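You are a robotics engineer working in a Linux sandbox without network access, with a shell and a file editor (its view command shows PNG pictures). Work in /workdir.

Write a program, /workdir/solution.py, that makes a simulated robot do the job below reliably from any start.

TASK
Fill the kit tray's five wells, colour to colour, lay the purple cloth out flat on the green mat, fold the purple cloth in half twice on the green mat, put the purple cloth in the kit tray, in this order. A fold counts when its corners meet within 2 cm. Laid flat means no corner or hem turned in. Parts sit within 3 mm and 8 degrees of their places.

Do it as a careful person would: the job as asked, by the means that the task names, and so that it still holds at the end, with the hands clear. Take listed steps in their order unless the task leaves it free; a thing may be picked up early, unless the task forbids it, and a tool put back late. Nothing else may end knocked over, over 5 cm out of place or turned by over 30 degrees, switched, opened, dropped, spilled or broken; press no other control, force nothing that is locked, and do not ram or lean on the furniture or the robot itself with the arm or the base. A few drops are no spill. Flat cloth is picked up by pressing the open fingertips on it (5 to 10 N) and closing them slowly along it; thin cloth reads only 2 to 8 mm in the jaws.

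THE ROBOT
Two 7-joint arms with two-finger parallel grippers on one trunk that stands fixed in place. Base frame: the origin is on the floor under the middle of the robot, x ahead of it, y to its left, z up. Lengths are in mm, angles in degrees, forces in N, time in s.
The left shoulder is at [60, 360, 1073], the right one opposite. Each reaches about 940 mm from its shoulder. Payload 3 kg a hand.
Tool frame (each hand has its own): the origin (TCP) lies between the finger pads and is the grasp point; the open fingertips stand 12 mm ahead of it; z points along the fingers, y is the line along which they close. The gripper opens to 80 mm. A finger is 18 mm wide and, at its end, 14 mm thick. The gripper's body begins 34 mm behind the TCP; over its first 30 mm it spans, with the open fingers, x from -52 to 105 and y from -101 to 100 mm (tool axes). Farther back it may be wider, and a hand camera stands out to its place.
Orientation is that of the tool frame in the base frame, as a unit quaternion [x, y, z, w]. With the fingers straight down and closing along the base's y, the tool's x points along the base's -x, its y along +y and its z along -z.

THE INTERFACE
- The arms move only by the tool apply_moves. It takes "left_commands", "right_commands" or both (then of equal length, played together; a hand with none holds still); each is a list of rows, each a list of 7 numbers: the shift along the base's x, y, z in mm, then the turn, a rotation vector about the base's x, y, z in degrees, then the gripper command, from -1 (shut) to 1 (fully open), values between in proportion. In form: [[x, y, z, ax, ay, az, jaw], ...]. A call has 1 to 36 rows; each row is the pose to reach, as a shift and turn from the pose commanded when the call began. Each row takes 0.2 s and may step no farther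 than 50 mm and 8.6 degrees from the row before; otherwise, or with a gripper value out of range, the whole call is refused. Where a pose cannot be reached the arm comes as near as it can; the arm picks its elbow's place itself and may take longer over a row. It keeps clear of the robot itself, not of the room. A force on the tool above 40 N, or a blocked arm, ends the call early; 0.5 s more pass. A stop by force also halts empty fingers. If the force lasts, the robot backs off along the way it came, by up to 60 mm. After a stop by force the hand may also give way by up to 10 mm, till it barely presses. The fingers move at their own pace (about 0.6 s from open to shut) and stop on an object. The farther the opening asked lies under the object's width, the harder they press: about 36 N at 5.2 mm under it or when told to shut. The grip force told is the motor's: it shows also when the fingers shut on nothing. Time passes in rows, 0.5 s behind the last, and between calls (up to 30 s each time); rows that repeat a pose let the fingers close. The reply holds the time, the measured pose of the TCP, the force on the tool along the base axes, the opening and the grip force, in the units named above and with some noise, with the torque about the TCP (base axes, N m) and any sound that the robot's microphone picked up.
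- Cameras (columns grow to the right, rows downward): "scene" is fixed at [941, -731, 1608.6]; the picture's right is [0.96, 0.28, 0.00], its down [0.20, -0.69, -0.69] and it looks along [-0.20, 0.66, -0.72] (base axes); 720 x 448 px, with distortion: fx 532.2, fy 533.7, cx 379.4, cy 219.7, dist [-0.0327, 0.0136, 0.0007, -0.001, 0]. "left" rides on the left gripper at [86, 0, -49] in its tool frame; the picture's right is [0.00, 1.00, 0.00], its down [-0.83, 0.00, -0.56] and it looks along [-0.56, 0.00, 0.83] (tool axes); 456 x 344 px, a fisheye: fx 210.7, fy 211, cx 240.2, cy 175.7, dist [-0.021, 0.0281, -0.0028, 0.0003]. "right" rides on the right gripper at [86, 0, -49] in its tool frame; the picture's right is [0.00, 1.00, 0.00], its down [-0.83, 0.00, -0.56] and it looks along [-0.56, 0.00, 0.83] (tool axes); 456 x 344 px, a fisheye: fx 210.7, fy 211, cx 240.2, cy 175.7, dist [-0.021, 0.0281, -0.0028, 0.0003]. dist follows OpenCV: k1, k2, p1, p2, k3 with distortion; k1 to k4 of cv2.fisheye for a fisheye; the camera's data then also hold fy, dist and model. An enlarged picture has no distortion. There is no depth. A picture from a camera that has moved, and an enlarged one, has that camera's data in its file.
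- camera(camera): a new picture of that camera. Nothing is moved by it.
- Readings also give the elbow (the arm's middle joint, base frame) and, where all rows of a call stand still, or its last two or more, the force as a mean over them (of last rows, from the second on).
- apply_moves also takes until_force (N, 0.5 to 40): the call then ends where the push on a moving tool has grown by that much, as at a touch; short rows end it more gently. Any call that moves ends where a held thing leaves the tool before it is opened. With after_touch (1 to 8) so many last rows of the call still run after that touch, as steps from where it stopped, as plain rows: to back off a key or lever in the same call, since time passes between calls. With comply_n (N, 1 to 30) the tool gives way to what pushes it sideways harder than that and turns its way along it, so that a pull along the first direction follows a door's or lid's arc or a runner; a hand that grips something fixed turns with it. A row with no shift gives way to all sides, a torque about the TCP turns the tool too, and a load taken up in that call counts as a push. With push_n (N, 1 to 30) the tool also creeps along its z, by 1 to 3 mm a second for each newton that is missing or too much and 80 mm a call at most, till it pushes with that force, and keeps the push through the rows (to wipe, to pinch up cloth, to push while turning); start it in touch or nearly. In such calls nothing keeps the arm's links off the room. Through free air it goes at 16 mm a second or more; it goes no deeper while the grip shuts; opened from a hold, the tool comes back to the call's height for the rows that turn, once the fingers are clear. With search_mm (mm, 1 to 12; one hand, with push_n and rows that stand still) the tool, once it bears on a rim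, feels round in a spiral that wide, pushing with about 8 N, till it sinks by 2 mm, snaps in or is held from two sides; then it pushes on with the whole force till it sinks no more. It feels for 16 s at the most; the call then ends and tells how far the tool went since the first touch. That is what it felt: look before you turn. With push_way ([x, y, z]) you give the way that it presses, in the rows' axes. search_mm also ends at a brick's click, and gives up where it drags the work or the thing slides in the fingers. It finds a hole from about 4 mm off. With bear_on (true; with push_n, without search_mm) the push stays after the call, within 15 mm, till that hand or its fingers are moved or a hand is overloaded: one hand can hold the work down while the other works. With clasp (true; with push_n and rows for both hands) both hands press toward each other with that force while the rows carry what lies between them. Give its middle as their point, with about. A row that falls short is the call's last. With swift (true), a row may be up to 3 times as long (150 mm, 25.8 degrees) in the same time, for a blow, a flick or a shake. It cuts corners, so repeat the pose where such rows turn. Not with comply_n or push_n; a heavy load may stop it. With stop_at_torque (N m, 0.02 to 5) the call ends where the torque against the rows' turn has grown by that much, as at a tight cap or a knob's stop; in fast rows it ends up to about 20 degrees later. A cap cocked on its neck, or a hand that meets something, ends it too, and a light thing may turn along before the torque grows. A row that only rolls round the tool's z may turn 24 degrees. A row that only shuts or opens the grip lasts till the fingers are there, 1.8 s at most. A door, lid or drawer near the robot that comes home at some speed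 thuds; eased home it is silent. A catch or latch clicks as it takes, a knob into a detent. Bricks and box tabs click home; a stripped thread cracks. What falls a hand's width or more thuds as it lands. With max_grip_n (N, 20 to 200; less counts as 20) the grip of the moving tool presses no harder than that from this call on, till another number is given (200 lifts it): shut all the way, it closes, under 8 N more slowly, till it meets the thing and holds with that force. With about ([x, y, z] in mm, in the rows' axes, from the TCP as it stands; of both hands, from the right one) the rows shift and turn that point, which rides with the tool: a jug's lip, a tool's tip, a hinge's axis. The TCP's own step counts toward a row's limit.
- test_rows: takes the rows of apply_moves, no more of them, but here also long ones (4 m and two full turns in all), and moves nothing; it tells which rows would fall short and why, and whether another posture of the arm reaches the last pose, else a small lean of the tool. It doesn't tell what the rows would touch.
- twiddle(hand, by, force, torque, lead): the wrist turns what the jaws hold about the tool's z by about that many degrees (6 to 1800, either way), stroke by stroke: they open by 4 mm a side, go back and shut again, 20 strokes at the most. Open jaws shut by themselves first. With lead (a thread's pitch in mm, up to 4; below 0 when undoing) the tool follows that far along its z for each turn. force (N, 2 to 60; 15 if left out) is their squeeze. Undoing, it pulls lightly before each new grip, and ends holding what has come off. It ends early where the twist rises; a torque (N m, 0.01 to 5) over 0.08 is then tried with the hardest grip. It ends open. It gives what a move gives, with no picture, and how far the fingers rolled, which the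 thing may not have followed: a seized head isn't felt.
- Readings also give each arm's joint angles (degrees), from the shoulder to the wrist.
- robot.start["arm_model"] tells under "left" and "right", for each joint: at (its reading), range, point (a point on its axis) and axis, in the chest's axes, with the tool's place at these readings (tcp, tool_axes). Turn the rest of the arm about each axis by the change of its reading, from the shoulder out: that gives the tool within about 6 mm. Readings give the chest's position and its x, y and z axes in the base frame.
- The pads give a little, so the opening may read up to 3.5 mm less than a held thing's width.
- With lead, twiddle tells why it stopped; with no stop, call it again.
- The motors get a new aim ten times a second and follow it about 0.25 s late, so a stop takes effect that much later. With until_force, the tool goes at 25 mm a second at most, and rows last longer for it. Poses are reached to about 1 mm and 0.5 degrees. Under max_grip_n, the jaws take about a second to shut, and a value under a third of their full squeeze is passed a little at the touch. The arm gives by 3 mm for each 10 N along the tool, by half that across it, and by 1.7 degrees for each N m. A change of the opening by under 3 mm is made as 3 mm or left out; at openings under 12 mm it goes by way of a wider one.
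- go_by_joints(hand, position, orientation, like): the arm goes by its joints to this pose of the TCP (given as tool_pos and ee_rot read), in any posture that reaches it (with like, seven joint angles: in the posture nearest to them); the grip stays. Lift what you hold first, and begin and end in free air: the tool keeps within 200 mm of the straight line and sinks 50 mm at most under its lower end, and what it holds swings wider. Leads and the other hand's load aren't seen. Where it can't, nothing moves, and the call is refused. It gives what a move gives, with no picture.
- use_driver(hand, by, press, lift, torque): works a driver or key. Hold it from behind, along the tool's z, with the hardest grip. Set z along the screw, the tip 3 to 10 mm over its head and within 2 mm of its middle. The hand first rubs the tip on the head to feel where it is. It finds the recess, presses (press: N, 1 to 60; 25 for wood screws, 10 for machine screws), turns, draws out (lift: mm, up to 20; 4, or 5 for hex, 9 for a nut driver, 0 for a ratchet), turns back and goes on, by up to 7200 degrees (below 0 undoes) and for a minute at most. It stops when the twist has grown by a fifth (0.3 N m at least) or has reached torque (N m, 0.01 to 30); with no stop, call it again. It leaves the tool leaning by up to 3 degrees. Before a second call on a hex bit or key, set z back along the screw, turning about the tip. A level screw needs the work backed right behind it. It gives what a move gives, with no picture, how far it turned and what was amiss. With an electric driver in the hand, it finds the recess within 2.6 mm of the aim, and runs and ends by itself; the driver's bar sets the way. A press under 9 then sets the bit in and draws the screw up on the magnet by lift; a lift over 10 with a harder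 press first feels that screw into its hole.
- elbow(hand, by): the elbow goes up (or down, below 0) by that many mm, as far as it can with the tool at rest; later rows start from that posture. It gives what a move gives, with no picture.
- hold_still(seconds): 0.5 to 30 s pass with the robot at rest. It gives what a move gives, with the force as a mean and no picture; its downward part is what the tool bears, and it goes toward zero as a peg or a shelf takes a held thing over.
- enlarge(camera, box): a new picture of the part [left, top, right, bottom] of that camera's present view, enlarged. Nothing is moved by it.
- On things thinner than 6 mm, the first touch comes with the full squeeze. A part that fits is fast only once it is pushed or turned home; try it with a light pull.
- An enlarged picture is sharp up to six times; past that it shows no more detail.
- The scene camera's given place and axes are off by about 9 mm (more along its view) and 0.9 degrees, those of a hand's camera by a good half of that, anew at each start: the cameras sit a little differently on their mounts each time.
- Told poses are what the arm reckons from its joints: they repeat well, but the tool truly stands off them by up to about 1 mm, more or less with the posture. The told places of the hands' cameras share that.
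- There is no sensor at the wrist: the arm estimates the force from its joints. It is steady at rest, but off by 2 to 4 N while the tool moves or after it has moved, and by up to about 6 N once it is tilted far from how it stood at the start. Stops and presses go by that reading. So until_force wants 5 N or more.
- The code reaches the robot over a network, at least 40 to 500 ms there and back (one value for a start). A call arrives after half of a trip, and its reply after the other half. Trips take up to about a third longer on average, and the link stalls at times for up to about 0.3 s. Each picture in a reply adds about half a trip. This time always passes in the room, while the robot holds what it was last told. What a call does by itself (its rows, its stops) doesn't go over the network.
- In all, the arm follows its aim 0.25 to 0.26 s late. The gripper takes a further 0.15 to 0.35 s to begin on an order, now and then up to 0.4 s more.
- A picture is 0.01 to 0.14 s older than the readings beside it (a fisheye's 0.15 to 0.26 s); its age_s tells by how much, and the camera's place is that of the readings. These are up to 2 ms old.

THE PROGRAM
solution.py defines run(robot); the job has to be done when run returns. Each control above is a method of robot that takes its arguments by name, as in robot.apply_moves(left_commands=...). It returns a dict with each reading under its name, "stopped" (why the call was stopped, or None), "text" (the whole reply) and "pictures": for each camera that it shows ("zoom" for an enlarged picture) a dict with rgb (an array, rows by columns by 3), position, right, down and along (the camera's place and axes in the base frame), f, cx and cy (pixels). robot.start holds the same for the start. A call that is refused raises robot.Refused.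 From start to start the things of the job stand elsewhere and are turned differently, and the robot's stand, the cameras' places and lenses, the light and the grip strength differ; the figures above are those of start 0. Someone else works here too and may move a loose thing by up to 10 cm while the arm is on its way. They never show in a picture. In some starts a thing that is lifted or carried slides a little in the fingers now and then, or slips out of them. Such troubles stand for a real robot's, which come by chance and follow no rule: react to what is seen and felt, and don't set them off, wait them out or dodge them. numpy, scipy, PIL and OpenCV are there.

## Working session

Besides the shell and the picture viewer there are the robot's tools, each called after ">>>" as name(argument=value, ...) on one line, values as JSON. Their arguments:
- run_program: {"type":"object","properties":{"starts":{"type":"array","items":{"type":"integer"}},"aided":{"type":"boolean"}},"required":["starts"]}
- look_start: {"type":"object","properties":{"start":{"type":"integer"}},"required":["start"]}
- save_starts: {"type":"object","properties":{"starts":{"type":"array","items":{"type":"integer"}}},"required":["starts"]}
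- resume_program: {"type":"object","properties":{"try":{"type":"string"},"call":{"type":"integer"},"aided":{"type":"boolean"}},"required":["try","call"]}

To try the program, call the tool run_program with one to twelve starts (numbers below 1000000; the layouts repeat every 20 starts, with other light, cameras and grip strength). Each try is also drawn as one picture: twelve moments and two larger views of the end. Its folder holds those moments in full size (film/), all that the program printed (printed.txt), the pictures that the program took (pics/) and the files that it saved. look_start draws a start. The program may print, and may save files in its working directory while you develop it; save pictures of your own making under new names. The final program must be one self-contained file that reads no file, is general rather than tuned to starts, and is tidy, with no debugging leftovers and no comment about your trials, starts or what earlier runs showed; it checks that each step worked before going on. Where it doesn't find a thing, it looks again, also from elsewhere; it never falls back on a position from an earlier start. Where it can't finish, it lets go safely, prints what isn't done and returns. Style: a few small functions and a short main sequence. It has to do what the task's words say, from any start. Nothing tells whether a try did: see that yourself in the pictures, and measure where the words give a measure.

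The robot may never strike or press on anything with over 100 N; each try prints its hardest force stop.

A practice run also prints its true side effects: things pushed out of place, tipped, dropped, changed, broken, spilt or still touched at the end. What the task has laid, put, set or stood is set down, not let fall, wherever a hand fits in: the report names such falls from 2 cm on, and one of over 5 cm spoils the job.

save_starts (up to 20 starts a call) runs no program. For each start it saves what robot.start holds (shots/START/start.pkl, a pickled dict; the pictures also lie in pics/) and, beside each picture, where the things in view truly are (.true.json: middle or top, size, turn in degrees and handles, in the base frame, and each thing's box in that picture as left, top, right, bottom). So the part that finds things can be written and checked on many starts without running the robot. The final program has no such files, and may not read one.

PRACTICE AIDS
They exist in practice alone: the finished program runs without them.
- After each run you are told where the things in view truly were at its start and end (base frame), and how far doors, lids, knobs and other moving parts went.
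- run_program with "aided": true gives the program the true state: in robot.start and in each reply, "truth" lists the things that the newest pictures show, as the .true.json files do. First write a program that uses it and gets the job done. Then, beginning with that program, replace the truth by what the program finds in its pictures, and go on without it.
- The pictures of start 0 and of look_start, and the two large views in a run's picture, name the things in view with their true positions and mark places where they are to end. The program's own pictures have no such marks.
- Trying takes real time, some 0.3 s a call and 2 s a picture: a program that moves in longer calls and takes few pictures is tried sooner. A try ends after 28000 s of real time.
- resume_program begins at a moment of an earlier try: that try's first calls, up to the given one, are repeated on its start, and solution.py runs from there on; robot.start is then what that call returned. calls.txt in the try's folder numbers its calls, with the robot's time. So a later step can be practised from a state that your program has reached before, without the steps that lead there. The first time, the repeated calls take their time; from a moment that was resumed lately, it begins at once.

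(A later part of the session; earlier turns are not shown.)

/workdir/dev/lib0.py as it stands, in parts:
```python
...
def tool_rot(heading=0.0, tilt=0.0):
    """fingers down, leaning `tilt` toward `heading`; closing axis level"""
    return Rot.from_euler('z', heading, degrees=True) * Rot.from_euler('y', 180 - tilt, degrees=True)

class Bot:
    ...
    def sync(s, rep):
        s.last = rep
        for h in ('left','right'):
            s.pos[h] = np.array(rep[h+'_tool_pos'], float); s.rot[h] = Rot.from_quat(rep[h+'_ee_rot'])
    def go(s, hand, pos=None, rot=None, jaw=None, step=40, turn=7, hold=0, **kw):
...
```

View /workdir/runs/002_start0/pics/006_zoom.png

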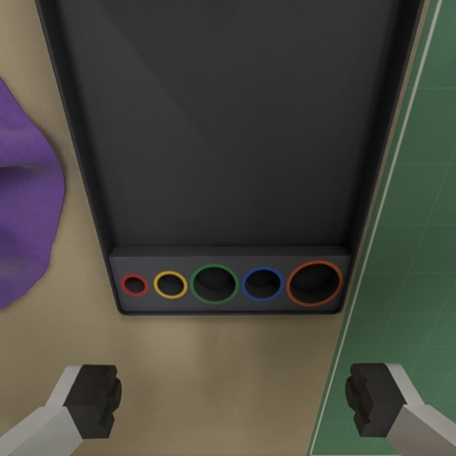

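View /workdir/runs/002_start0/pics/008_zoom.png

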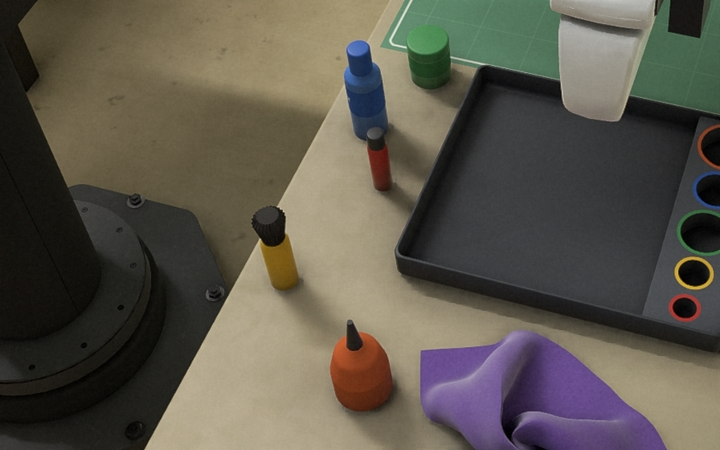

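View /workdir/runs/002_start0/pics/012_zoom.png

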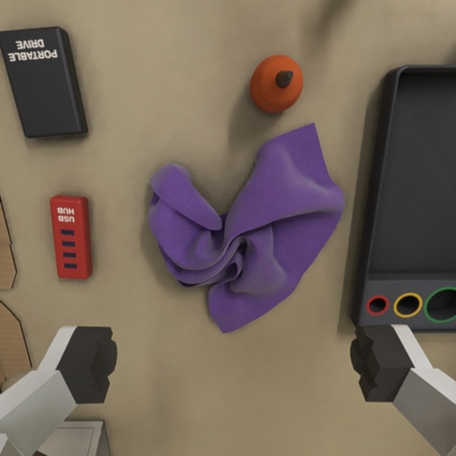

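View /workdir/runs/002_start0/film.png

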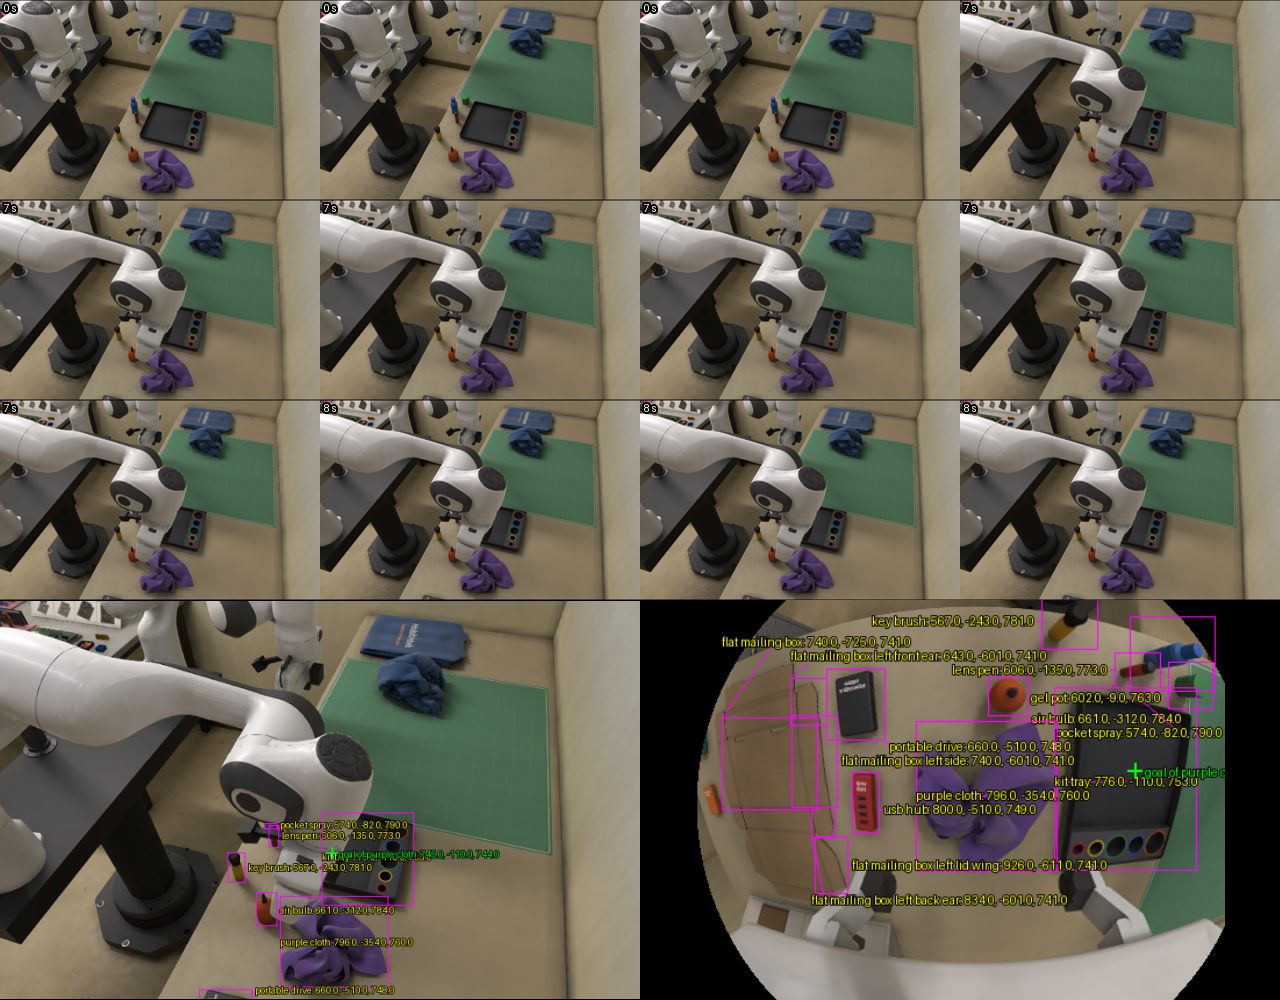

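```bash
cd /workdir; cat runs/002_start0/pics/006_zoom.json; echo; cat runs/002_start0/pics/008_zoom.json; echo
cat > dev/sheet.py <<'E'
import sys,glob,cv2,numpy as np,os
# sheet.py run out cols h [filter...]
run,out,cols,h=sys.argv[1],sys.argv[2],int(sys.argv[3]),int(sys.argv[4])
fs=sorted(glob.glob(f'runs/{run}*/pics/*.png'))
fs=[f for f in fs if not os.path.basename(f).startswith('000')]
if len(sys.argv)>5:
    sel=sys.argv[5]
    if ':' in sel:
        a,b=map(int,sel.split(':')); fs=[f for f in fs if a<=int(os.path.basename(f).split('_')[0])<=b]
    else:
        s=set(map(int,sel.split(','))); fs=[f for f in fs if int(os.path.basename(f).split('_')[0]) in s]
ims=[]
for f in fs:
    im=cv2.imread(f); w=int(h*4/3); k=min(h/im.shape[0],w/im.shape[1]); im=cv2.resize(im,None,fx=k,fy=k,interpolation=cv2.INTER_AREA)
    c=np.zeros((h,w,3),np.uint8); c[:min(h,im.shape[0]),:min(w,im.shape[1])]=im[:h,:w]
    cv2.putText(c,os.path.basename(f)[:-4],(3,14),0,0.5,(0,255,255),1); ims.append(c)
while len(ims)%cols: ims.append(np.zeros_like(ims[0]))
cv2.imwrite(out,np.vstack([np.hstack(ims[i:i+cols]) for i in range(0,len(ims),cols)]))
print(len(fs))
E
cat >> dev/lib0.py <<'E'
    def cloth(s):
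        for t in s.last.get('truth',[]) if isinstance(s.last.get('truth'),list) else s.last['truth']['things']:
            if t['name']=='purple cloth': return t
    def snap(s, at=None, size=500, cam='scene'):
        if at is None: rep=s.r.camera(camera=cam)
        else:
            c=s.r.start['pictures']['scene'] if 'scene' in s.r.start.get('pictures',{}) else s.scene
            d=np.array(at)-c['position']; z=d@c['along']; u=c['cx']+c['f']*(d@c['right'])/z; v=c['cy']+c['f']*(d@c['down'])/z
            r=c['f']*size/2/z
            rep=s.r.enlarge(camera='scene',box=[int(max(0,u-r*1.33)),int(max(0,v-r)),int(min(720,u+r*1.33)),int(min(448,v+r))])
        tr=rep.get('truth',[])
        for t in (tr if isinstance(tr,list) else tr['things']):
            if t['name']=='purple cloth': print('   cloth',t['own_corners'],t['top_z'],t['lies_open']); s.cl=t
        return rep
E
cat dev/lib0.py > solution.py; cat >> solution.py <<'E'

def run(robot):
    b = Bot(robot)
    b.go('right', [712,-288,900], tool_rot(0,0), jaw=0.0)
    b.go('right', [712,-288,775])
    b.snap(cam='right')
    b.go('right', [712,-288,748], until_force=6, step=5)
    b.snap(cam='right')
    p=b.pos['right']
    rows=[[0,0,0,0,0,0,j] for j in [0,0,0,-.15,-.3,-.45,-.6,-.75,-.9,-1,-1,-1]]
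    t=time.time(); rep=robot.apply_moves(right_commands=rows,push_n=7); b.sync(rep); b.jaw['right']=-1; print(time.time()-t, rep['text'])
    b.snap(cam='right')
    b.go('right', [712,-288,800],step=20)
    b.snap(cam='right'); b.snap([750,-320,780],300)
    b.go('right', [712,-288,1000],step=30)
    b.snap(cam='right'); b.snap([750,-320,850],400)
    b.go('right', [650,-288,1200],tool_rot(0,20),step=30,hold=3)
    b.snap(cam='right'); b.snap()
    b.go('left', [520,250,1000],tool_rot(-60,0),step=40)
    b.go('right', [600,-50,1220],tool_rot(25,25),step=30,hold=3)
    b.snap(cam='left'); b.snap()
    print(robot.test_rows(right_commands=[[10,0,0,0,0,0,-1]]))
E
```

```text
{"position": [715.0, -109.8, 979.5], "right": [0.0013, 1.0, 0.0024], "down": [0.8277, -0.0025, 0.5612], "along": [0.5612, 0.0012, -0.8277], "f": 312.0, "cx": 228.3, "cy": 281.9, "age_s": 0.19}
{"position": [941.0, -731.0, 1608.6], "right": [0.9594, 0.2822, 0.0], "down": [0.2038, -0.6928, -0.6918], "along": [-0.1952, 0.6637, -0.7221], "f": 1330.1, "cx": 558.9, "cy": 49.1, "age_s": 0.076}
```

>>> run_program(starts=[8], aided=true)

```text
start 8: the program ran to its end; ended at 26 s after 21 calls; force stops 0; side effects: kit cloth is still touched; picture: runs/003_start8/film.png
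truly, at the start (base frame, mm): air bulb middle [608.0, -279.0, 784.0], turned -65.0 degrees; pocket spray middle [573.0, -92.0, 790.0], turned -110.0 degrees; gel pot middle [585.0, -32.0, 763.0], turned -81.0 degrees; key brush middle [568.0, -204.0, 781.0], turned -76.0 degrees; lens pen middle [584.0, -147.0, 773.0], turned -56.0 degrees; purple cloth middle [796.0, -354.0, 760.0], its own corners [[742.0, -428.0, 742.0], [810.0, -380.0, 741.0], [921.0, -359.0, 741.0], [690.0, -272.0, 741.0]], 31% lying open; green mat top [885.0, 360.0, 740.0], turned -90.0 degrees; kit tray top [745.0, -110.0, 744.0], turned -90.0 degrees; portable drive middle [660.0, -510.0, 748.0], turned -86.0 degrees; kit tray middle [776.0, -110.0, 753.0], turned -90.0 degrees; flat mailing box left front ear middle [644.0, -601.0, 741.0], turned to -0.0 degrees (shut 90.0, open 0.0)
truly, at the end (base frame, mm): air bulb middle [600.0, -279.0, 784.0], turned -65.0 degrees; pocket spray middle [573.0, -92.0, 790.0], turned -110.0 degrees; gel pot middle [585.0, -32.0, 763.0], turned -81.0 degrees; key brush middle [568.0, -204.0, 781.0], turned -76.0 degrees; lens pen middle [584.0, -147.0, 773.0], turned -56.0 degrees; purple cloth middle [601.0, -42.0, 1006.0], its own corners [[542.0, -39.0, 953.0], [651.0, -12.0, 825.0], [591.0, -91.0, 931.0], [594.0, -62.0, 1196.0]], 15% lying open; green mat top [885.0, 360.0, 740.0], turned -90.0 degrees; kit tray top [745.0, -110.0, 744.0], turned -90.0 degrees
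truly, parts that move: flat mailing box left front ear turns from 90 (shut) to 0 (open) degrees: -0 at the start, -0 to -0 on the way, -0 at the end; flat mailing box left side turns from 90 (shut) to 0 (open) degrees: 0 at the start, 0 to 0 on the way, 0 at the end; flat mailing box left back ear turns from 90 (shut) to 0 (open) degrees: 0 at the start, 0 to 0 on the way, 0 at the end; flat mailing box left lid wing turns from 90 (shut) to 0 (open) degrees: 0 at the start, 0 to 0 on the way, 0 at the end
 right n=7 t=17.2 real=5.2 want=[ 712. -288. 1000.] got=[712.0, -288.4, 1000.4] F=[-0.1, 1.4, 2.1] w=2.5 stop=None pics=[]
   cloth [[666.0, -335.0, 741.0], [773.0, -364.0, 741.0], [803.0, -224.0, 753.0], [689.0, -292.0, 983.0]] 992.0 0.22
   cloth [[666.0, -335.0, 741.0], [772.0, -365.0, 741.0], [803.0, -224.0, 753.0], [689.0, -292.0, 983.0]] 992.0 0.22
go right n=10 t=20.0 real=6.8 want=[ 650. -288. 1200.] got=[649.6, -287.6, 1200.1] F=[-0.4, 0.4, 0.0] w=2.5 stop=None pics=[]
   cloth [[610.0, -262.0, 926.0], [718.0, -315.0, 807.0], [560.0, -238.0, 925.0], [634.0, -293.0, 1176.0]] 1187.0 0.15
   cloth [[610.0, -254.0, 927.0], [715.0, -316.0, 807.0], [555.0, -265.0, 924.0], [633.0, -292.0, 1176.0]] 1187.0 0.16
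go left n=9 t=22.6 real=6.4 want=[ 520.  250. 1000.] got=[519.7, 250.3, 1000.5] F=[2.1, -1.0, 0.0] w=80.0 stop=None pics=[]
go right n=12 t=25.6 real=6.3 want=[ 600.  -50. 1220.] got=[599.9, -50.5, 1220.0] F=[0.5, -1.2, 0.9] w=1.6 stop=None pics=[]
   cloth [[551.0, -72.0, 951.0], [653.0, -37.0, 824.0], [611.0, -108.0, 936.0], [594.0, -62.0, 1196.0]] 1207.0 0.15
   cloth [[545.0, -54.0, 952.0], [655.0, -27.0, 825.0], [600.0, -98.0, 933.0], [594.0, -62.0, 1196.0]] 1207.0 0.16
{'stopped': None, 'text': 'every row is in reach', 'every row is in reach': '', 'truth': [{'name': 'air bulb', 'centre': [600.0, -279.0, 784.0], 'size': [42.0, 42.0, 88.0], 'yaw': -65.0, 'tilt': 0, 'foot_top_z': [740.0, 828.0]}, {'name': 'pocket spray', 'centre': [573.0, -92.0, 790.0], 'size': [30.0, 30.0, 100.0], 'yaw': -110.0, 'tilt': 0, 'foot_top_z': [740.0, 840.0]}, {'name': 'gel pot', 'centre': [585.0, -32.0, 763.0], 'size': [37.0, 37.0, 46.0], 'yaw': -81.0, 'tilt': 0, 'foot_top_z': [740.0, 786.0]}, {'name': 'key brush', 'centre': [568.0, -204.0, 781.0], 'size': [24.0, 24.0, 83.0], 'yaw': -76.0, 'tilt': 0, 'foot_top_z': [740.0, 823.0]}, {'name': 'lens pen', 'centre': [584.0, -147.0, 773.0], 'size': [16.0, 16.0, 66.0], 'yaw': -56.0, 'tilt': 0, 'foot_top_z': [740.0, 806.0]}, {'name': 'purple cloth', 'centre': [602.0, -44.0, 1006.0], 'corners': [[609.0, -115.0, 927.0], [675.0, -52.0, 862.0], [588.0, 25.0, 881.0], [534.0, -47.0, 927.0]], 'top_z': 1207.0, 'own_corners': [[542.0, -42.0, 953.0], [653.0, -16.0, 825.0], [593.0, -92.0, 931.0], [594.0, -62.0, 1196.0]], 'lies_open': 0.15}, {'name': 'green mat', 'top': [885.0, 360.0, 740.0], 'size': [700.0, 680.0], 'yaw': -90.0}, {'name': 'kit tray', 'top': [745.0, -110.0, 744.0], 'size': [204.0, 190.0], 'yaw': -90.0}], 'pictures': {}}
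```

```bash
cd /workdir; head -c 3000 runs/003_start8/printed.txt | grep -v '^left_\|^chest'; python3 dev/sheet.py 003 dev/s.png 4 270
```

```text
go right n=8 t=2.2 real=2.3 want=[ 712. -288.  900.] got=[712.1, -288.2, 899.9] F=[0.2, -0.7, 2.6] w=40.0 stop=None pics=[]
go right n=4 t=3.6 real=1.3 want=[ 712. -288.  775.] got=[711.9, -287.7, 775.9] F=[-0.2, 0.1, 0.9] w=40.0 stop=None pics=[]
   cloth [[742.0, -428.0, 742.0], [810.0, -380.0, 741.0], [921.0, -359.0, 741.0], [690.0, -272.0, 741.0]] 803.0 0.31
go right n=6 t=5.6 real=5.5 want=[ 712. -288.  748.] got=[712.0, -288.1, 753.5] F=[0.0, 0.4, 0.9] w=40.0 stop=stopped in row 6 (right hand): the force on the tool changed by as much as was asked; the commanded pose now lies on the row's line, as far along as the tool got pics=[]
   cloth [[741.0, -429.0, 743.0], [810.0, -380.0, 741.0], [921.0, -359.0, 741.0], [688.0, -275.0, 741.0]] 802.0 0.31
15.741564750671387 t: 13.7
right_tool_pos: [712.5, -288.3, 753.2]
right_ee_rot: [-0.001, 1.0, 0.001, 0.003]
right_force: [0.4, 1.5, 6.8]
right_mean force: [0.04, 1.16, 6.9]
right_wrist_torque: [-0.14, -0.22, -0.01]
right_width: 2.8
right_finger_force: 3.7
right_joint angles: [3.6, 46.2, 2.8, 100.0, -3.5, 33.6, 8.4]
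right_elbow: [343.8, -337.8, 1231.9]
right joints allow a turn about the tool's z of: [140.0, -250.0]
   cloth [[741.0, -429.0, 743.0], [810.0, -380.0, 741.0], [923.0, -348.0, 741.0], [687.0, -289.0, 742.0]] 802.0 0.3
go right n=3 t=15.0 real=2.9 want=[ 712. -288.  800.] got=[711.1, -287.9, 796.4] F=[1.2, 1.1, 1.3] w=2.5 stop=None pics=[]
   cloth [[742.0, -428.0, 742.0], [810.0, -380.0, 741.0], [924.0, -325.0, 741.0], [687.0, -290.0, 780.0]] 804.0 0.31
   cloth [[742.0, -428.0, 742.0], [810.0, -380.0, 741.0], [924.0, -325.0, 741.0], [687.0, -290.0, 780.0]] 804.0 0.31
go right n=7 t=17.2 real=5.2 want=[ 712. -288. 1000.] got=[712.0, -288.4, 1000.4] F=[-0.1, 1.4, 2.1] w=2.5 stop=None pics=[]
   cloth [[666.0, -335.0, 741.0], [773.0, -364.0, 741.0], [803.0, -224.0, 753.0], [689.0, -292.0, 983.0]] 992.0 0.22
   cloth [[666.0, -335.0, 741.0], [772.0, -365.0, 741.0], [803.0, -224.0, 753.0], [689.0, -292.0, 983.0]] 992.0 0.22
go right n=10 t=20.0 real=6.8 want=[ 650. -288. 1200.] got=[649.6, -287.6, 1200.1] F=[-0.4, 0.4, 0.0] w=2.5 stop=None pics=[]
   cloth [[610.0, -262.0, 926.0], [718.0, -315.0, 807.0], [560.0, -238.0, 925.0], [634.0, -293.0, 1176.0]] 1187.0 0.15
   cloth [[610.0, -254.0, 927.0], [715.0, -316.0, 807.0], [555.0, -265.0, 924.0], [633.0, -292.0, 1176.0]] 1187.0 0.16
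go left n=9 t=22.6 real=6.4 want=[ 520.  250. 1000.] got=[519.7, 250.3, 1000.5] F=[2.1, -1.0, 0.0] w=80.0 stop=None pics=[]
go right n=12 t=25.6 real=6.3 want=[ 600.  -50. 1220.] got=[599.9, -50.5,
11
```

View /workdir/dev/s.png

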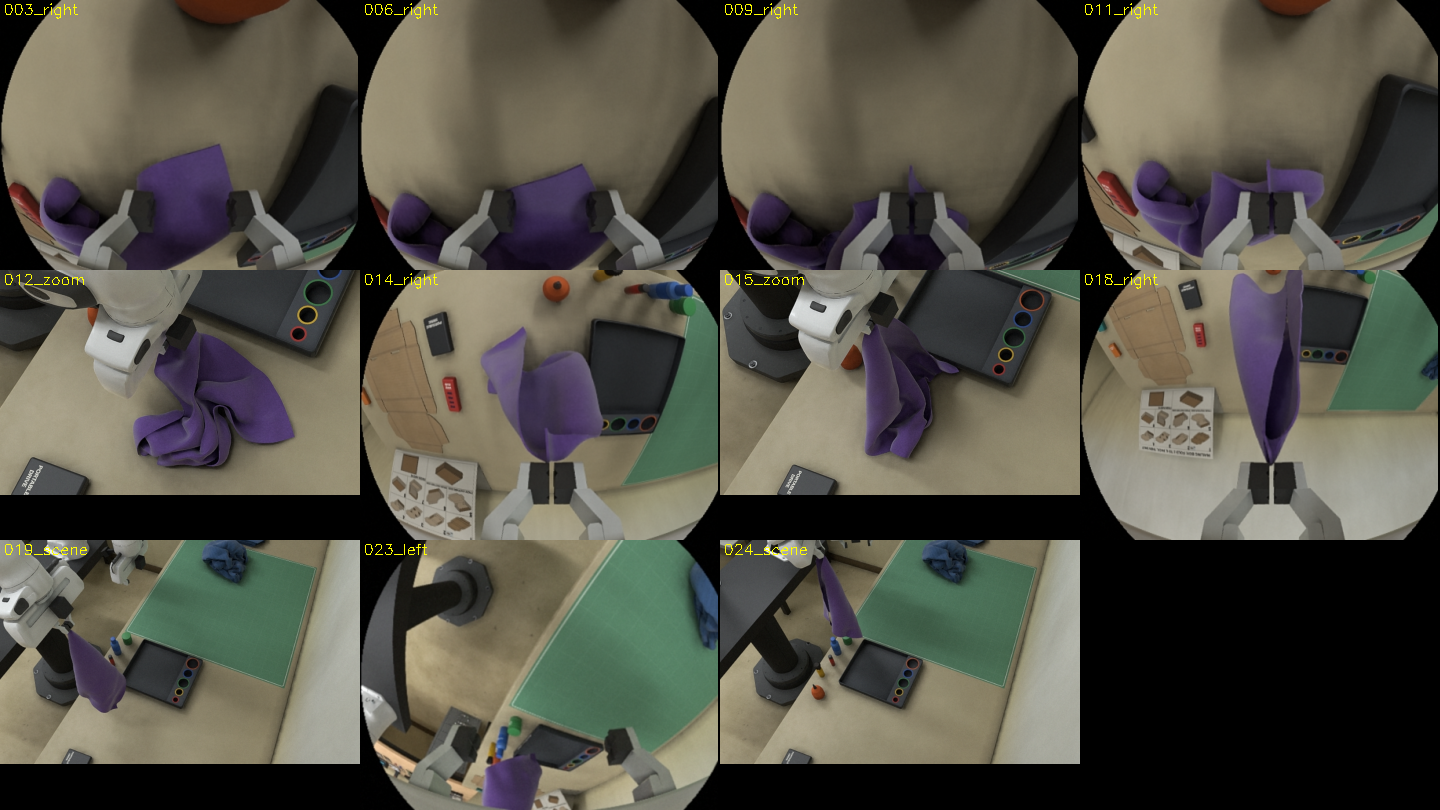

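```bash
cd /workdir; cat > dev/base.py <<'E'
import numpy as np
import cv2
from scipy.optimize import least_squares
from scipy.spatial.transform import Rotation

HANDS = ("left", "right")


def unit(v):
    v = np.asarray(v, float)
    return v / np.linalg.norm(v, axis=-1, keepdims=True)


def wrap(angle):
    return (angle + 180.0) % 360.0 - 180.0


def bearing(v):
    return float(np.degrees(np.arctan2(v[1], v[0])))


def toward(angle):
    return np.array([np.cos(np.radians(angle)), np.sin(np.radians(angle))])


def attitude(heading, tilt, roll):
    """Fingers down, leaning by tilt toward heading, rolled about their own axis."""
    return Rotation.from_euler("ZYZ", [heading, 180.0 - tilt, roll], degrees=True)


class View:
    """A picture with its camera model."""

    def __init__(self, pic, mount=np.zeros(6)):
        self.pic = pic
        self.rgb = np.asarray(pic["rgb"])
        axes = np.array([pic["right"], pic["down"], pic["along"]], float).T
        self.origin = np.array(pic["position"], float) + axes @ mount[:3]
        self.axes = axes @ Rotation.from_rotvec(mount[3:], degrees=True).as_matrix()
        self.K = np.array([[pic["f"], 0, pic["cx"]], [0, pic.get("fy", pic["f"]), pic["cy"]], [0, 0, 1.0]])
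        self.fisheye = pic.get("model") == "fisheye"
        self.dist = np.array(pic.get("dist", np.zeros(5)), float)

    def rays(self, pixels):
        pixels = np.asarray(pixels, float).reshape(-1, 1, 2)
        undistort = cv2.fisheye.undistortPoints if self.fisheye else cv2.undistortPoints
        flat = undistort(pixels, self.K, self.dist).reshape(-1, 2)
        return unit(np.c_[flat, np.ones(len(flat))] @ self.axes.T)

    def on_plane(self, pixels, z):
        rays = self.rays(pixels)
        return self.origin + rays * ((z - self.origin[2]) / np.minimum(rays[:, 2:], -1e-3))

    def pixels(self, points):
        local = (np.asarray(points, float).reshape(-1, 3) - self.origin) @ self.axes
        flat = local[:, :2] / np.maximum(local[:, 2:], 1e-3)
        r = np.maximum(np.linalg.norm(flat, axis=1, keepdims=True), 1e-9)
        if self.fisheye:
            a = np.arctan(r)
            flat = flat * a * (1 + sum(k * a ** (2 * i + 2) for i, k in enumerate(self.dist))) / r
        else:
            flat = flat * (1 + self.dist[0] * r ** 2 + self.dist[1] * r ** 4)
        return flat * [self.K[0, 0], self.K[1, 1]] + self.K[:2, 2]
E
cat > dev/bot0.py <<'E'

import time, pickle
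class Rig:
    def __init__(self, robot, angles=None):
        self.robot = robot
        self.reading = robot.start
        self.angles = {h: np.array(angles[h] if angles else [0, 0, 0], float) for h in HANDS}
        self.jaw = {h: robot.start[h + "_width"] if robot.start[h + "_width"] > 9 else 0 for h in HANDS}
        self.mount = {h: np.zeros(6) for h in HANDS + ("scene",)}
        self.frames = dict(robot.start.get("pictures", {}))
    def at(self, hand):
        return np.array(self.reading[hand + "_tool_pos"], float)
    def pose(self, hand):
        return np.r_[self.at(hand), self.angles[hand], self.jaw[hand]]
    def play(self, paths, **options):
        """paths: hand -> rows of [x,y,z,heading,tilt,roll,opening]"""
        count = len(next(iter(paths.values())))
        for first in range(0, count, 36):
            commands = {}
            for hand, path in paths.items():
                path = np.asarray(path)[first:first + 36]
                back = Rotation.from_quat(self.reading[hand + "_ee_rot"]).inv()
                commands[hand + "_commands"] = [
                    [*map(float, p[:3] - self.at(hand)), *map(float, (attitude(*p[3:6]) * back).as_rotvec(degrees=True)),
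                     float(np.clip(p[6] / 40 - 1, -1, 1))] for p in path]
                self.angles[hand], self.jaw[hand] = path[-1][3:6].copy(), path[-1][6]
            t = time.time()
            self.reading = r = self.robot.apply_moves(**commands, **options)
            print(f"t={r['t']} ({time.time()-t:.0f}s)", *[f"{h[0]}:{np.round(np.asarray(paths[h])[:first+36][-1]).astype(int).tolist()}->{r[h+'_tool_pos']} F{r[h+'_force']} w{r[h+'_width']}" for h in paths], (r['stopped'] or '')[:70], [l for l in r['text'].split('\n') if l.startswith(('sound','heard','note'))] or '')
            if r["stopped"]:
                break
        return r
    def move(self, step=40, hold=0, turn=7, ease=True, goals=None, **kw):
        goals = goals or {h: kw.pop(h) for h in HANDS if h in kw}
        paths, n = {}, 1
        ends = {}
        for h, way in goals.items():
            way = [way] if np.isscalar(way[0]) or way[0] is None else way
            pts = [self.pose(h)]
            for w in way:
                w = list(w) + [None] * (7 - len(w))
                pts.append(np.array([p if v is None else v for v, p in zip(w, pts[-1])], float))
            ends[h] = np.array(pts)
        cost = np.max([np.maximum(np.linalg.norm(np.diff(p[:, :3], axis=0), axis=1) / step,
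                                  np.abs(np.diff(p[:, 3:6], axis=0)).sum(1) / turn) for p in ends.values()], axis=0)
        knots = np.r_[0, np.cumsum(np.maximum(cost, 1e-3))]
        n = int(np.ceil(knots[-1]))
        s = np.arange(1, n + 1) / n
        if ease and n > 2:
            v = np.minimum(1, np.minimum(np.arange(1, n + 3), np.arange(n + 2, 0, -1)) / 3)
            v = np.r_[1/3, 2/3, np.ones(n - 2), 2/3, 1/3]
            s = np.cumsum(v) / v.sum()
        s = np.r_[s, np.ones(hold)] * knots[-1]
        for h, p in ends.items():
            paths[h] = np.array([np.interp(s, knots, p[:, k]) for k in range(7)]).T
        return self.play(paths, **kw)
    def look(self, cam):
        self.last = self.robot.camera(camera=cam)
        self.frames[cam] = self.last["pictures"][cam]
        return View(self.frames[cam], self.mount[cam])
    def zoom(self, cam, points, margin=4):
        pic = dict(self.frames[cam])
        if cam != "scene":
            R = Rotation.from_quat(self.reading[cam + "_ee_rot"]).as_matrix()
            pic.update(position=self.at(cam) + R @ [86, 0, -49], right=R @ [0, 1, 0], down=R @ [-.827, 0, -.562], along=R @ [-.562, 0, .827])
        px = View(pic, self.mount[cam]).pixels(points)
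        h, w = np.asarray(pic["rgb"]).shape[:2]
        lo = np.clip(px.min(0) - margin, 0, [w - 20, h - 20]); hi = np.clip(px.max(0) + margin, lo + 20, [w, h])
        self.last = self.robot.enlarge(camera=cam, box=[int(lo[0]), int(lo[1]), int(hi[0]), int(hi[1])])
        return View(self.last["pictures"]["zoom"], self.mount[cam])
    def truth(self, name, rep=None):
        for t in (rep or self.last).get("truth", []):
            if t["name"] == name: return t
def box(c, r, h=0):
    return np.array([[c[0]+a*r[0], c[1]+b*r[1], c[2]+k*h] for a in (-1,0,1) for b in (-1,0,1) for k in (0,1)])
E
cat dev/base.py dev/bot0.py > solution.py; cat >> solution.py <<'E'

def run(robot):
    g = Rig(robot); out=[]
    g.move(right=[650,-200,1030,15,34,-180,80],hold=1)
    v=g.look('right'); out.append(v.pic); T={t['name']:t for t in g.last['truth']}
    out.append(g.zoom('right',box([600,-160,740],[70,190],100)).pic)
    W=[872,-110,766]
    for p in ([820,-110,880,15,34,-180],[780,-150,900,60,30,-180],[790,-60,870,-25,45,-180],[740,-110,960,15,55,-180],[790,-120,900,15,20,-180]):
        g.move(right=p,hold=1)
        out.append(g.zoom('right',box(W,[35,115])).pic)
    g.move(right=[720,-160,900,0,10,-180],hold=1)
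    for n in ['gel pot','pocket spray','lens pen','key brush','air bulb']:
        c=T[n]['centre']
        g.move(right=[c[0]+110,c[1],830,0,-15,-180],hold=1)
        out.append(g.zoom('right',box([c[0],c[1],740],[25,25],100)).pic)
    pickle.dump((out,T),open('views.pkl','wb'))
E
```

```text
(no output)
```

>>> run_program(starts=[1], aided=true)

```text
start 1: the program ran to its end; ended at 43 s after 24 calls; force stops 0; side effects: none; picture: runs/004_start1/film.png
truly, at the start (base frame, mm): air bulb middle [611.0, -280.0, 784.0], turned -108.0 degrees; pocket spray middle [611.0, -80.0, 790.0], turned -107.0 degrees; gel pot middle [584.0, -12.0, 763.0], turned -77.0 degrees; key brush middle [604.0, -225.0, 781.0], turned -92.0 degrees; lens pen middle [571.0, -161.0, 773.0], turned -89.0 degrees; purple cloth middle [796.0, -354.0, 760.0], its own corners [[742.0, -428.0, 742.0], [810.0, -381.0, 741.0], [921.0, -359.0, 741.0], [690.0, -273.0, 741.0]], 31% lying open; green mat top [885.0, 360.0, 740.0], turned -90.0 degrees; kit tray top [745.0, -110.0, 744.0], turned -90.0 degrees; portable drive middle [660.0, -510.0, 748.0], turned -86.0 degrees
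truly, at the end (base frame, mm): air bulb middle [611.0, -280.0, 784.0], turned -108.0 degrees; pocket spray middle [611.0, -80.0, 790.0], turned -107.0 degrees; gel pot middle [584.0, -12.0, 763.0], turned -77.0 degrees; key brush middle [604.0, -225.0, 781.0], turned -92.0 degrees; lens pen middle [571.0, -161.0, 773.0], turned -89.0 degrees; purple cloth middle [796.0, -354.0, 760.0], its own corners [[742.0, -428.0, 742.0], [810.0, -381.0, 741.0], [921.0, -359.0, 741.0], [690.0, -273.0, 741.0]], 31% lying open; green mat top [885.0, 360.0, 740.0], turned -90.0 degrees; kit tray top [745.0, -110.0, 744.0], turned -90.0 degrees; kit tray middle [776.0, -110.0, 753.0], turned -90.0 degrees; portable drive middle [660.0, -510.0, 748.0], turned -86.0 degrees; usb hub middle [800.0, -510.0, 749.0], turned -95.0 degrees; flat mailing box left side middle [740.0, -601.0, 741.0], turned to 0.0 degrees (shut 90.0, open 0.0); flat mailing box left front ear middle [643.0, -601.0, 741.0], turned to -0.0 degrees (shut 90.0, open 0.0); flat mailing box left back ear middle [834.0, -601.0, 741.0], turned to 0.0 degrees (shut 90.0, open 0.0); flat mailing box left lid wing middle [926.0, -611.0, 741.0], turned to 0.0 degrees (shut 90.0, open 0.0)
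truly, parts that move: flat mailing box left side turns from 90 (shut) to 0 (open) degrees: 0 at the start, 0 to 0 on the way, 0 at the end; flat mailing box left front ear turns from 90 (shut) to 0 (open) degrees: -0 at the start, -0 to -0 on the way, -0 at the end; flat mailing box left back ear turns from 90 (shut) to 0 (open) degrees: 0 at the start, 0 to 0 on the way, 0 at the end; flat mailing box left lid wing turns from 90 (shut) to 0 (open) degrees: 0 at the start, 0 to 0 on the way, 0 at the end
t=7.9 (9s) r:[650, -200, 1030, 15, 34, -180, 80]->[650.1, -200.3, 1030.6] F[-1.5, 0.3, -0.7] w80.0  
t=11.8 (3s) r:[820, -110, 880, 15, 34, -180, 80]->[820.2, -109.8, 879.5] F[0.1, -0.6, -0.8] w80.0  
t=15.3 (2s) r:[780, -150, 900, 60, 30, -180, 80]->[779.9, -149.6, 900.3] F[2.1, 2.3, 0.1] w80.0  
t=20.4 (5s) r:[790, -60, 870, -25, 45, -180, 80]->[790.2, -60.2, 870.3] F[-0.2, -1.9, 0.6] w80.0  
t=23.9 (3s) r:[740, -110, 960, 15, 55, -180, 80]->[740.0, -109.8, 959.8] F[1.6, 1.5, -0.2] w80.0  
t=27.8 (4s) r:[790, -120, 900, 15, 20, -180, 80]->[789.5, -120.1, 899.3] F[1.2, -1.3, 0.5] w80.0  
t=30.8 (3s) r:[720, -160, 900, 0, 10, -180, 80]->[720.2, -160.5, 900.3] F[0.3, 1.0, -0.1] w80.0  
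t=33.2 (2s) r:[694, -12, 830, 0, -15, -180, 80]->[694.1, -11.5, 830.2] F[2.6, 0.1, 0.3] w80.0  
t=35.4 (2s) r:[721, -80, 830, 0, -15, -180, 80]->[720.9, -80.3, 830.1] F[1.8, -0.2, 0.3] w80.0  
t=38.0 (2s) r:[681, -161, 830, 0, -15, -180, 80]->[681.2, -160.7, 830.1] F[2.2, 2.5, -0.9] w80.0  
t=40.1 (2s) r:[714, -225, 830, 0, -15, -180, 80]->[714.0, -225.2, 829.1] F[1.7, -0.5, -0.5] w80.0  
t=42.1 (2s) r:[721, -280, 830, 0, -15, -180, 80]->[720.4, -279.6, 830.3] F[1.0, 0.0, -1.0] w80.0
```

```bash
cd /workdir; python3 dev/sheet.py 004 dev/s.png 4 300
```

```text
12
```

View /workdir/dev/s.png

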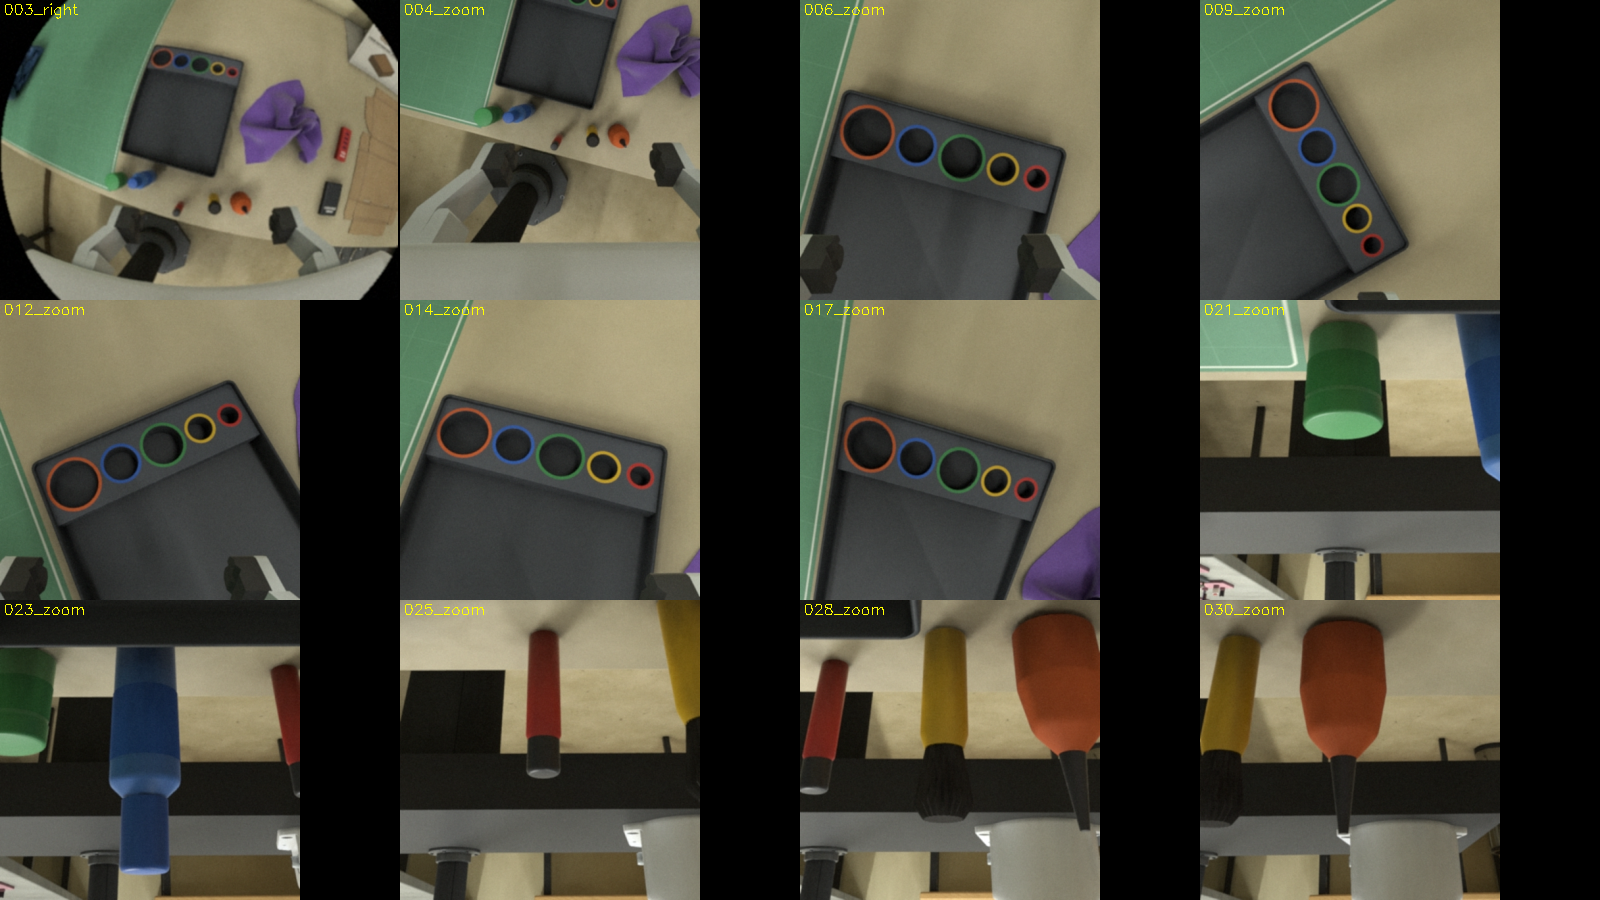

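```bash
cd /workdir; cat > dev/fit1.py <<'E'
import sys; sys.path.insert(0,'dev')
from base import *
import pickle
from scipy.ndimage import map_coordinates
out,T=pickle.load(open('runs/004_start1/views.pkl','rb'))
def chroma(v):
    f=v.rgb.astype(np.float32); return f.max(2)-f.min(2)
def ridge(v,c,r,z,span=5):
    a=np.linspace(0,2*np.pi,48,endpoint=False); d=np.c_[np.cos(a),np.sin(a)]; ch=chroma(v)
    for it in range(4):
        s=r+np.linspace(-span,span,41)
        P=np.c_[(c+d[:,None]*s[None,:,None]).reshape(-1,2),np.full(48*41,z)]
        px=v.pixels(P); w=map_coordinates(ch,[px[:,1],px[:,0]],order=1).reshape(48,41)
        w0=w.copy()
        w=np.maximum(w-0.5*w.max(1,keepdims=True),0); rr=(w*s).sum(1)/w.sum(1)
        pts=c+d*rr[:,None]
        f=least_squares(lambda p:np.linalg.norm(pts-p[:2],axis=1)-p[2],[*c,r],loss='soft_l1',f_scale=0.3)
        c,r=f.x[:2],f.x[2]; span=3
    return c,r,np.std(f.fun),np.median((w0>0.5*w0.max(1,keepdims=True)).sum(1))*6/40
v=View(out[2]); k=456/300
g=[v.on_plane([[(x-800)*k,y*k]],766)[0,:2] for x,y in[(867,131),(916,145),(961,158),(1003,169),(1037,178)]]
R=[24,17.5,21,14,10.5]
obs=[]
for i in range(2,7):
    v=View(out[i]); 
    # coarse shift
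    best=None; ch=cv2.GaussianBlur(chroma(v),(0,0),1.5); a=np.linspace(0,2*np.pi,24,endpoint=False); d=np.c_[np.cos(a),np.sin(a)]
    P=np.vstack([c+d*r for c,r in zip(g,R)])
    for dx in range(-14,15):
        for dy in range(-14,15):
            px=v.pixels(np.c_[P+[dx,dy],np.full(len(P),766)]); s=map_coordinates(ch,[px[:,1],px[:,0]],order=1).sum()
            if best is None or s>best[0]: best=(s,dx,dy)
    res=[ridge(v,c+best[1:],r,766,3) for c,r in zip(g,R)]
    print(best,[(np.round(c,1).tolist(),round(r,1),round(e,2)) for c,r,e,w in res])
    obs.append(v.pixels([[*c,766] for c,r,e,w in res]))
def resid(p):
    r=[]
    for i,o in zip(range(2,7),obs):
        r.append((View(out[i],p[:6]).on_plane(o,p[6])[:,:2]-p[7:].reshape(5,2)).ravel())
    return np.r_[np.concatenate(r)/0.3,p[:3]/4,p[3:6]/0.5]
f=least_squares(resid,np.r_[np.zeros(6),766,np.ravel(g)])
np.set_printoptions(precision=2,suppress=True,linewidth=150)
print(f.x[:7],f.x[7:].reshape(5,2),np.std(f.fun[:-6])*.3); print(np.sqrt(np.diag(np.linalg.inv(f.jac.T@f.jac))))
m=f.x[:6]
for c,r in zip(f.x[7:].reshape(5,2),R): print(ridge(View(out[2],m),c,r,f.x[6],3))
pickle.dump(m,open('dev/m1.pkl','wb'))
# side profiles
ims=[]
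for pic,n in zip(out[7:],['gel pot','pocket spray','lens pen','key brush','air bulb']):
    v=View(pic,m); c=T[n]['centre']; s=6
    Y,Z=np.meshgrid(np.arange(-25,25,1/s),np.arange(105,-5,-1/s))
    px=v.pixels(np.c_[np.full(Y.size,c[0]),c[1]+Y.ravel(),740+Z.ravel()]).astype(np.float32)
    im=cv2.remap(v.rgb,px[:,0].reshape(Y.shape),px[:,1].reshape(Y.shape),cv2.INTER_LINEAR)
    im=np.ascontiguousarray(np.clip((im/255.)**0.7*255,0,255).astype(np.uint8)[...,::-1])
    for z in range(0,101,10): cv2.line(im,(0,(105-z)*s),(25,(105-z)*s),(0,255,255)); cv2.putText(im,str(z),(0,(105-z)*s-2),0,.4,(255,255,255))
    for y in range(-20,21,5): cv2.line(im,((y+25)*s,0),((y+25)*s,660),(0,255,255) if y%10==0 else (120,120,120),1) if y in(-20,-15,-10,10,15,20) else 0
    ims.append(im)
cv2.imwrite('dev/s.png',np.hstack(ims))
E
python3 dev/fit1.py
```

```text
(np.float32(6377.3496), 0, 0) [([869.1, -35.2], np.float64(22.3), np.float64(0.04)), ([869.2, -79.2], np.float64(16.6), np.float64(0.02)), ([869.3, -120.3], np.float64(19.4), np.float64(0.03)), ([869.4, -157.4], np.float64(12.7), np.float64(0.02)), ([869.5, -187.9], np.float64(9.8), np.float64(0.04))]
(np.float32(6747.838), -4, -2) [([865.2, -37.5], np.float64(22.3), np.float64(0.03)), ([865.3, -81.5], np.float64(16.6), np.float64(0.02)), ([865.4, -122.7], np.float64(19.5), np.float64(0.04)), ([865.5, -160.1], np.float64(12.7), np.float64(0.02)), ([865.5, -190.9], np.float64(9.9), np.float64(0.03))]
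(np.float32(6137.1978), 1, 2) [([869.9, -33.5], np.float64(22.3), np.float64(0.03)), ([870.0, -77.4], np.float64(16.5), np.float64(0.02)), ([870.0, -118.4], np.float64(19.4), np.float64(0.04)), ([870.1, -155.4], np.float64(12.6), np.float64(0.02)), ([870.1, -185.8], np.float64(9.8), np.float64(0.03))]
(np.float32(7986.413), -3, 1) [([866.6, -33.4], np.float64(22.6), np.float64(0.03)), ([866.7, -77.9], np.float64(16.8), np.float64(0.03)), ([866.8, -119.5], np.float64(19.7), np.float64(0.03)), ([866.9, -157.3], np.float64(12.9), np.float64(0.02)), ([867.0, -188.2], np.float64(10.0), np.float64(0.03))]
(np.float32(6763.4883), -2, 0) [([867.8, -35.4], np.float64(22.3), np.float64(0.03)), ([867.8, -79.5], np.float64(16.6), np.float64(0.02)), ([867.8, -120.7], np.float64(19.5), np.float64(0.04)), ([867.8, -158.0], np.float64(12.7), np.float64(0.02)), ([867.8, -188.6], np.float64(9.8), np.float64(0.03))]
[  1.29  -0.51  -4.49   0.22   0.48   0.15 761.16] [[ 871.76  -34.91]
 [ 871.74  -80.85]
 [ 871.73 -123.84]
 [ 871.75 -162.9 ]
 [ 871.75 -194.97]] 0.06511319075747478
[0.43 0.55 0.57 0.13 0.09 0.15 0.62 0.34 0.31 0.25 0.24 0.21 0.23 0.2  0.27 0.24 0.33]
(array([871.74, -35.04]), np.float64(23.26021351599775), np.float64(0.03567728386513293), np.float64(3.15))
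(array([871.73, -80.94]), np.float64(17.322721617908897), np.float64(0.026471155513125653), np.float64(3.15))
(array([ 871.7 , -123.92]), np.float64(20.34974538119996), np.float64(0.034207577356876726), np.float64(3.3))
(array([ 871.71, -162.95]), np.float64(13.350293553414435), np.float64(0.02013860814899967), np.float64(3.15))
(array([ 871.71, -195.03]), np.float64(10.34922952760211), np.float64(0.039010159593478685), np.float64(3.15))
```

View /workdir/dev/s.png

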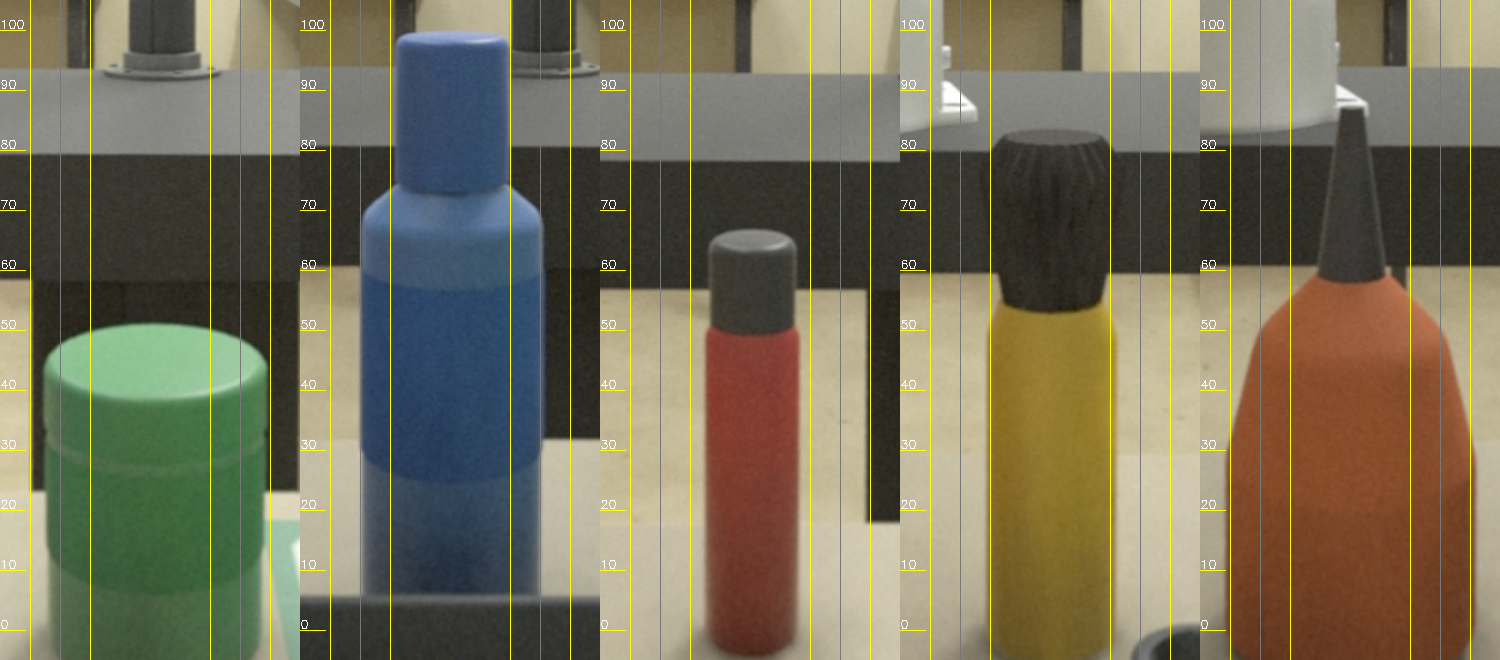

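```bash
cd /workdir; cat dev/base.py dev/bot0.py > solution.py; cat >> solution.py <<'E'

def run(robot):
    g = Rig(robot); out={}
    g.move(right=[590,-170,1020,10,34,-180,80],left=[560,330,1060,-10,34,180,80],hold=1,step=48,turn=8.4)
    out['over']=g.look('right').pic; T={t['name']:t for t in g.last['truth']}
    out['left']=g.look('left').pic
    out['parts']=g.zoom('right',box([620,-160,740],[90,190],60)).pic
    W=[872,-115,761]; out['rings']=[]
    for p in ([780,-150,900,55,25,-180],[790,-60,870,-20,45,-180]):
        g.move(right=p,hold=1)
        out['rings'].append(g.zoom('right',box(W,[35,115])).pic)
    c=T['gel pot']['centre']
    g.move(right=[c[0]+15,c[1]-15,880,-45,33,-180],hold=1)
    out['gel']=g.zoom('right',box([c[0],c[1],740],[50,50],50)).pic
    pickle.dump((out,T),open('views.pkl','wb'))
E
```

```text
(no output)
```

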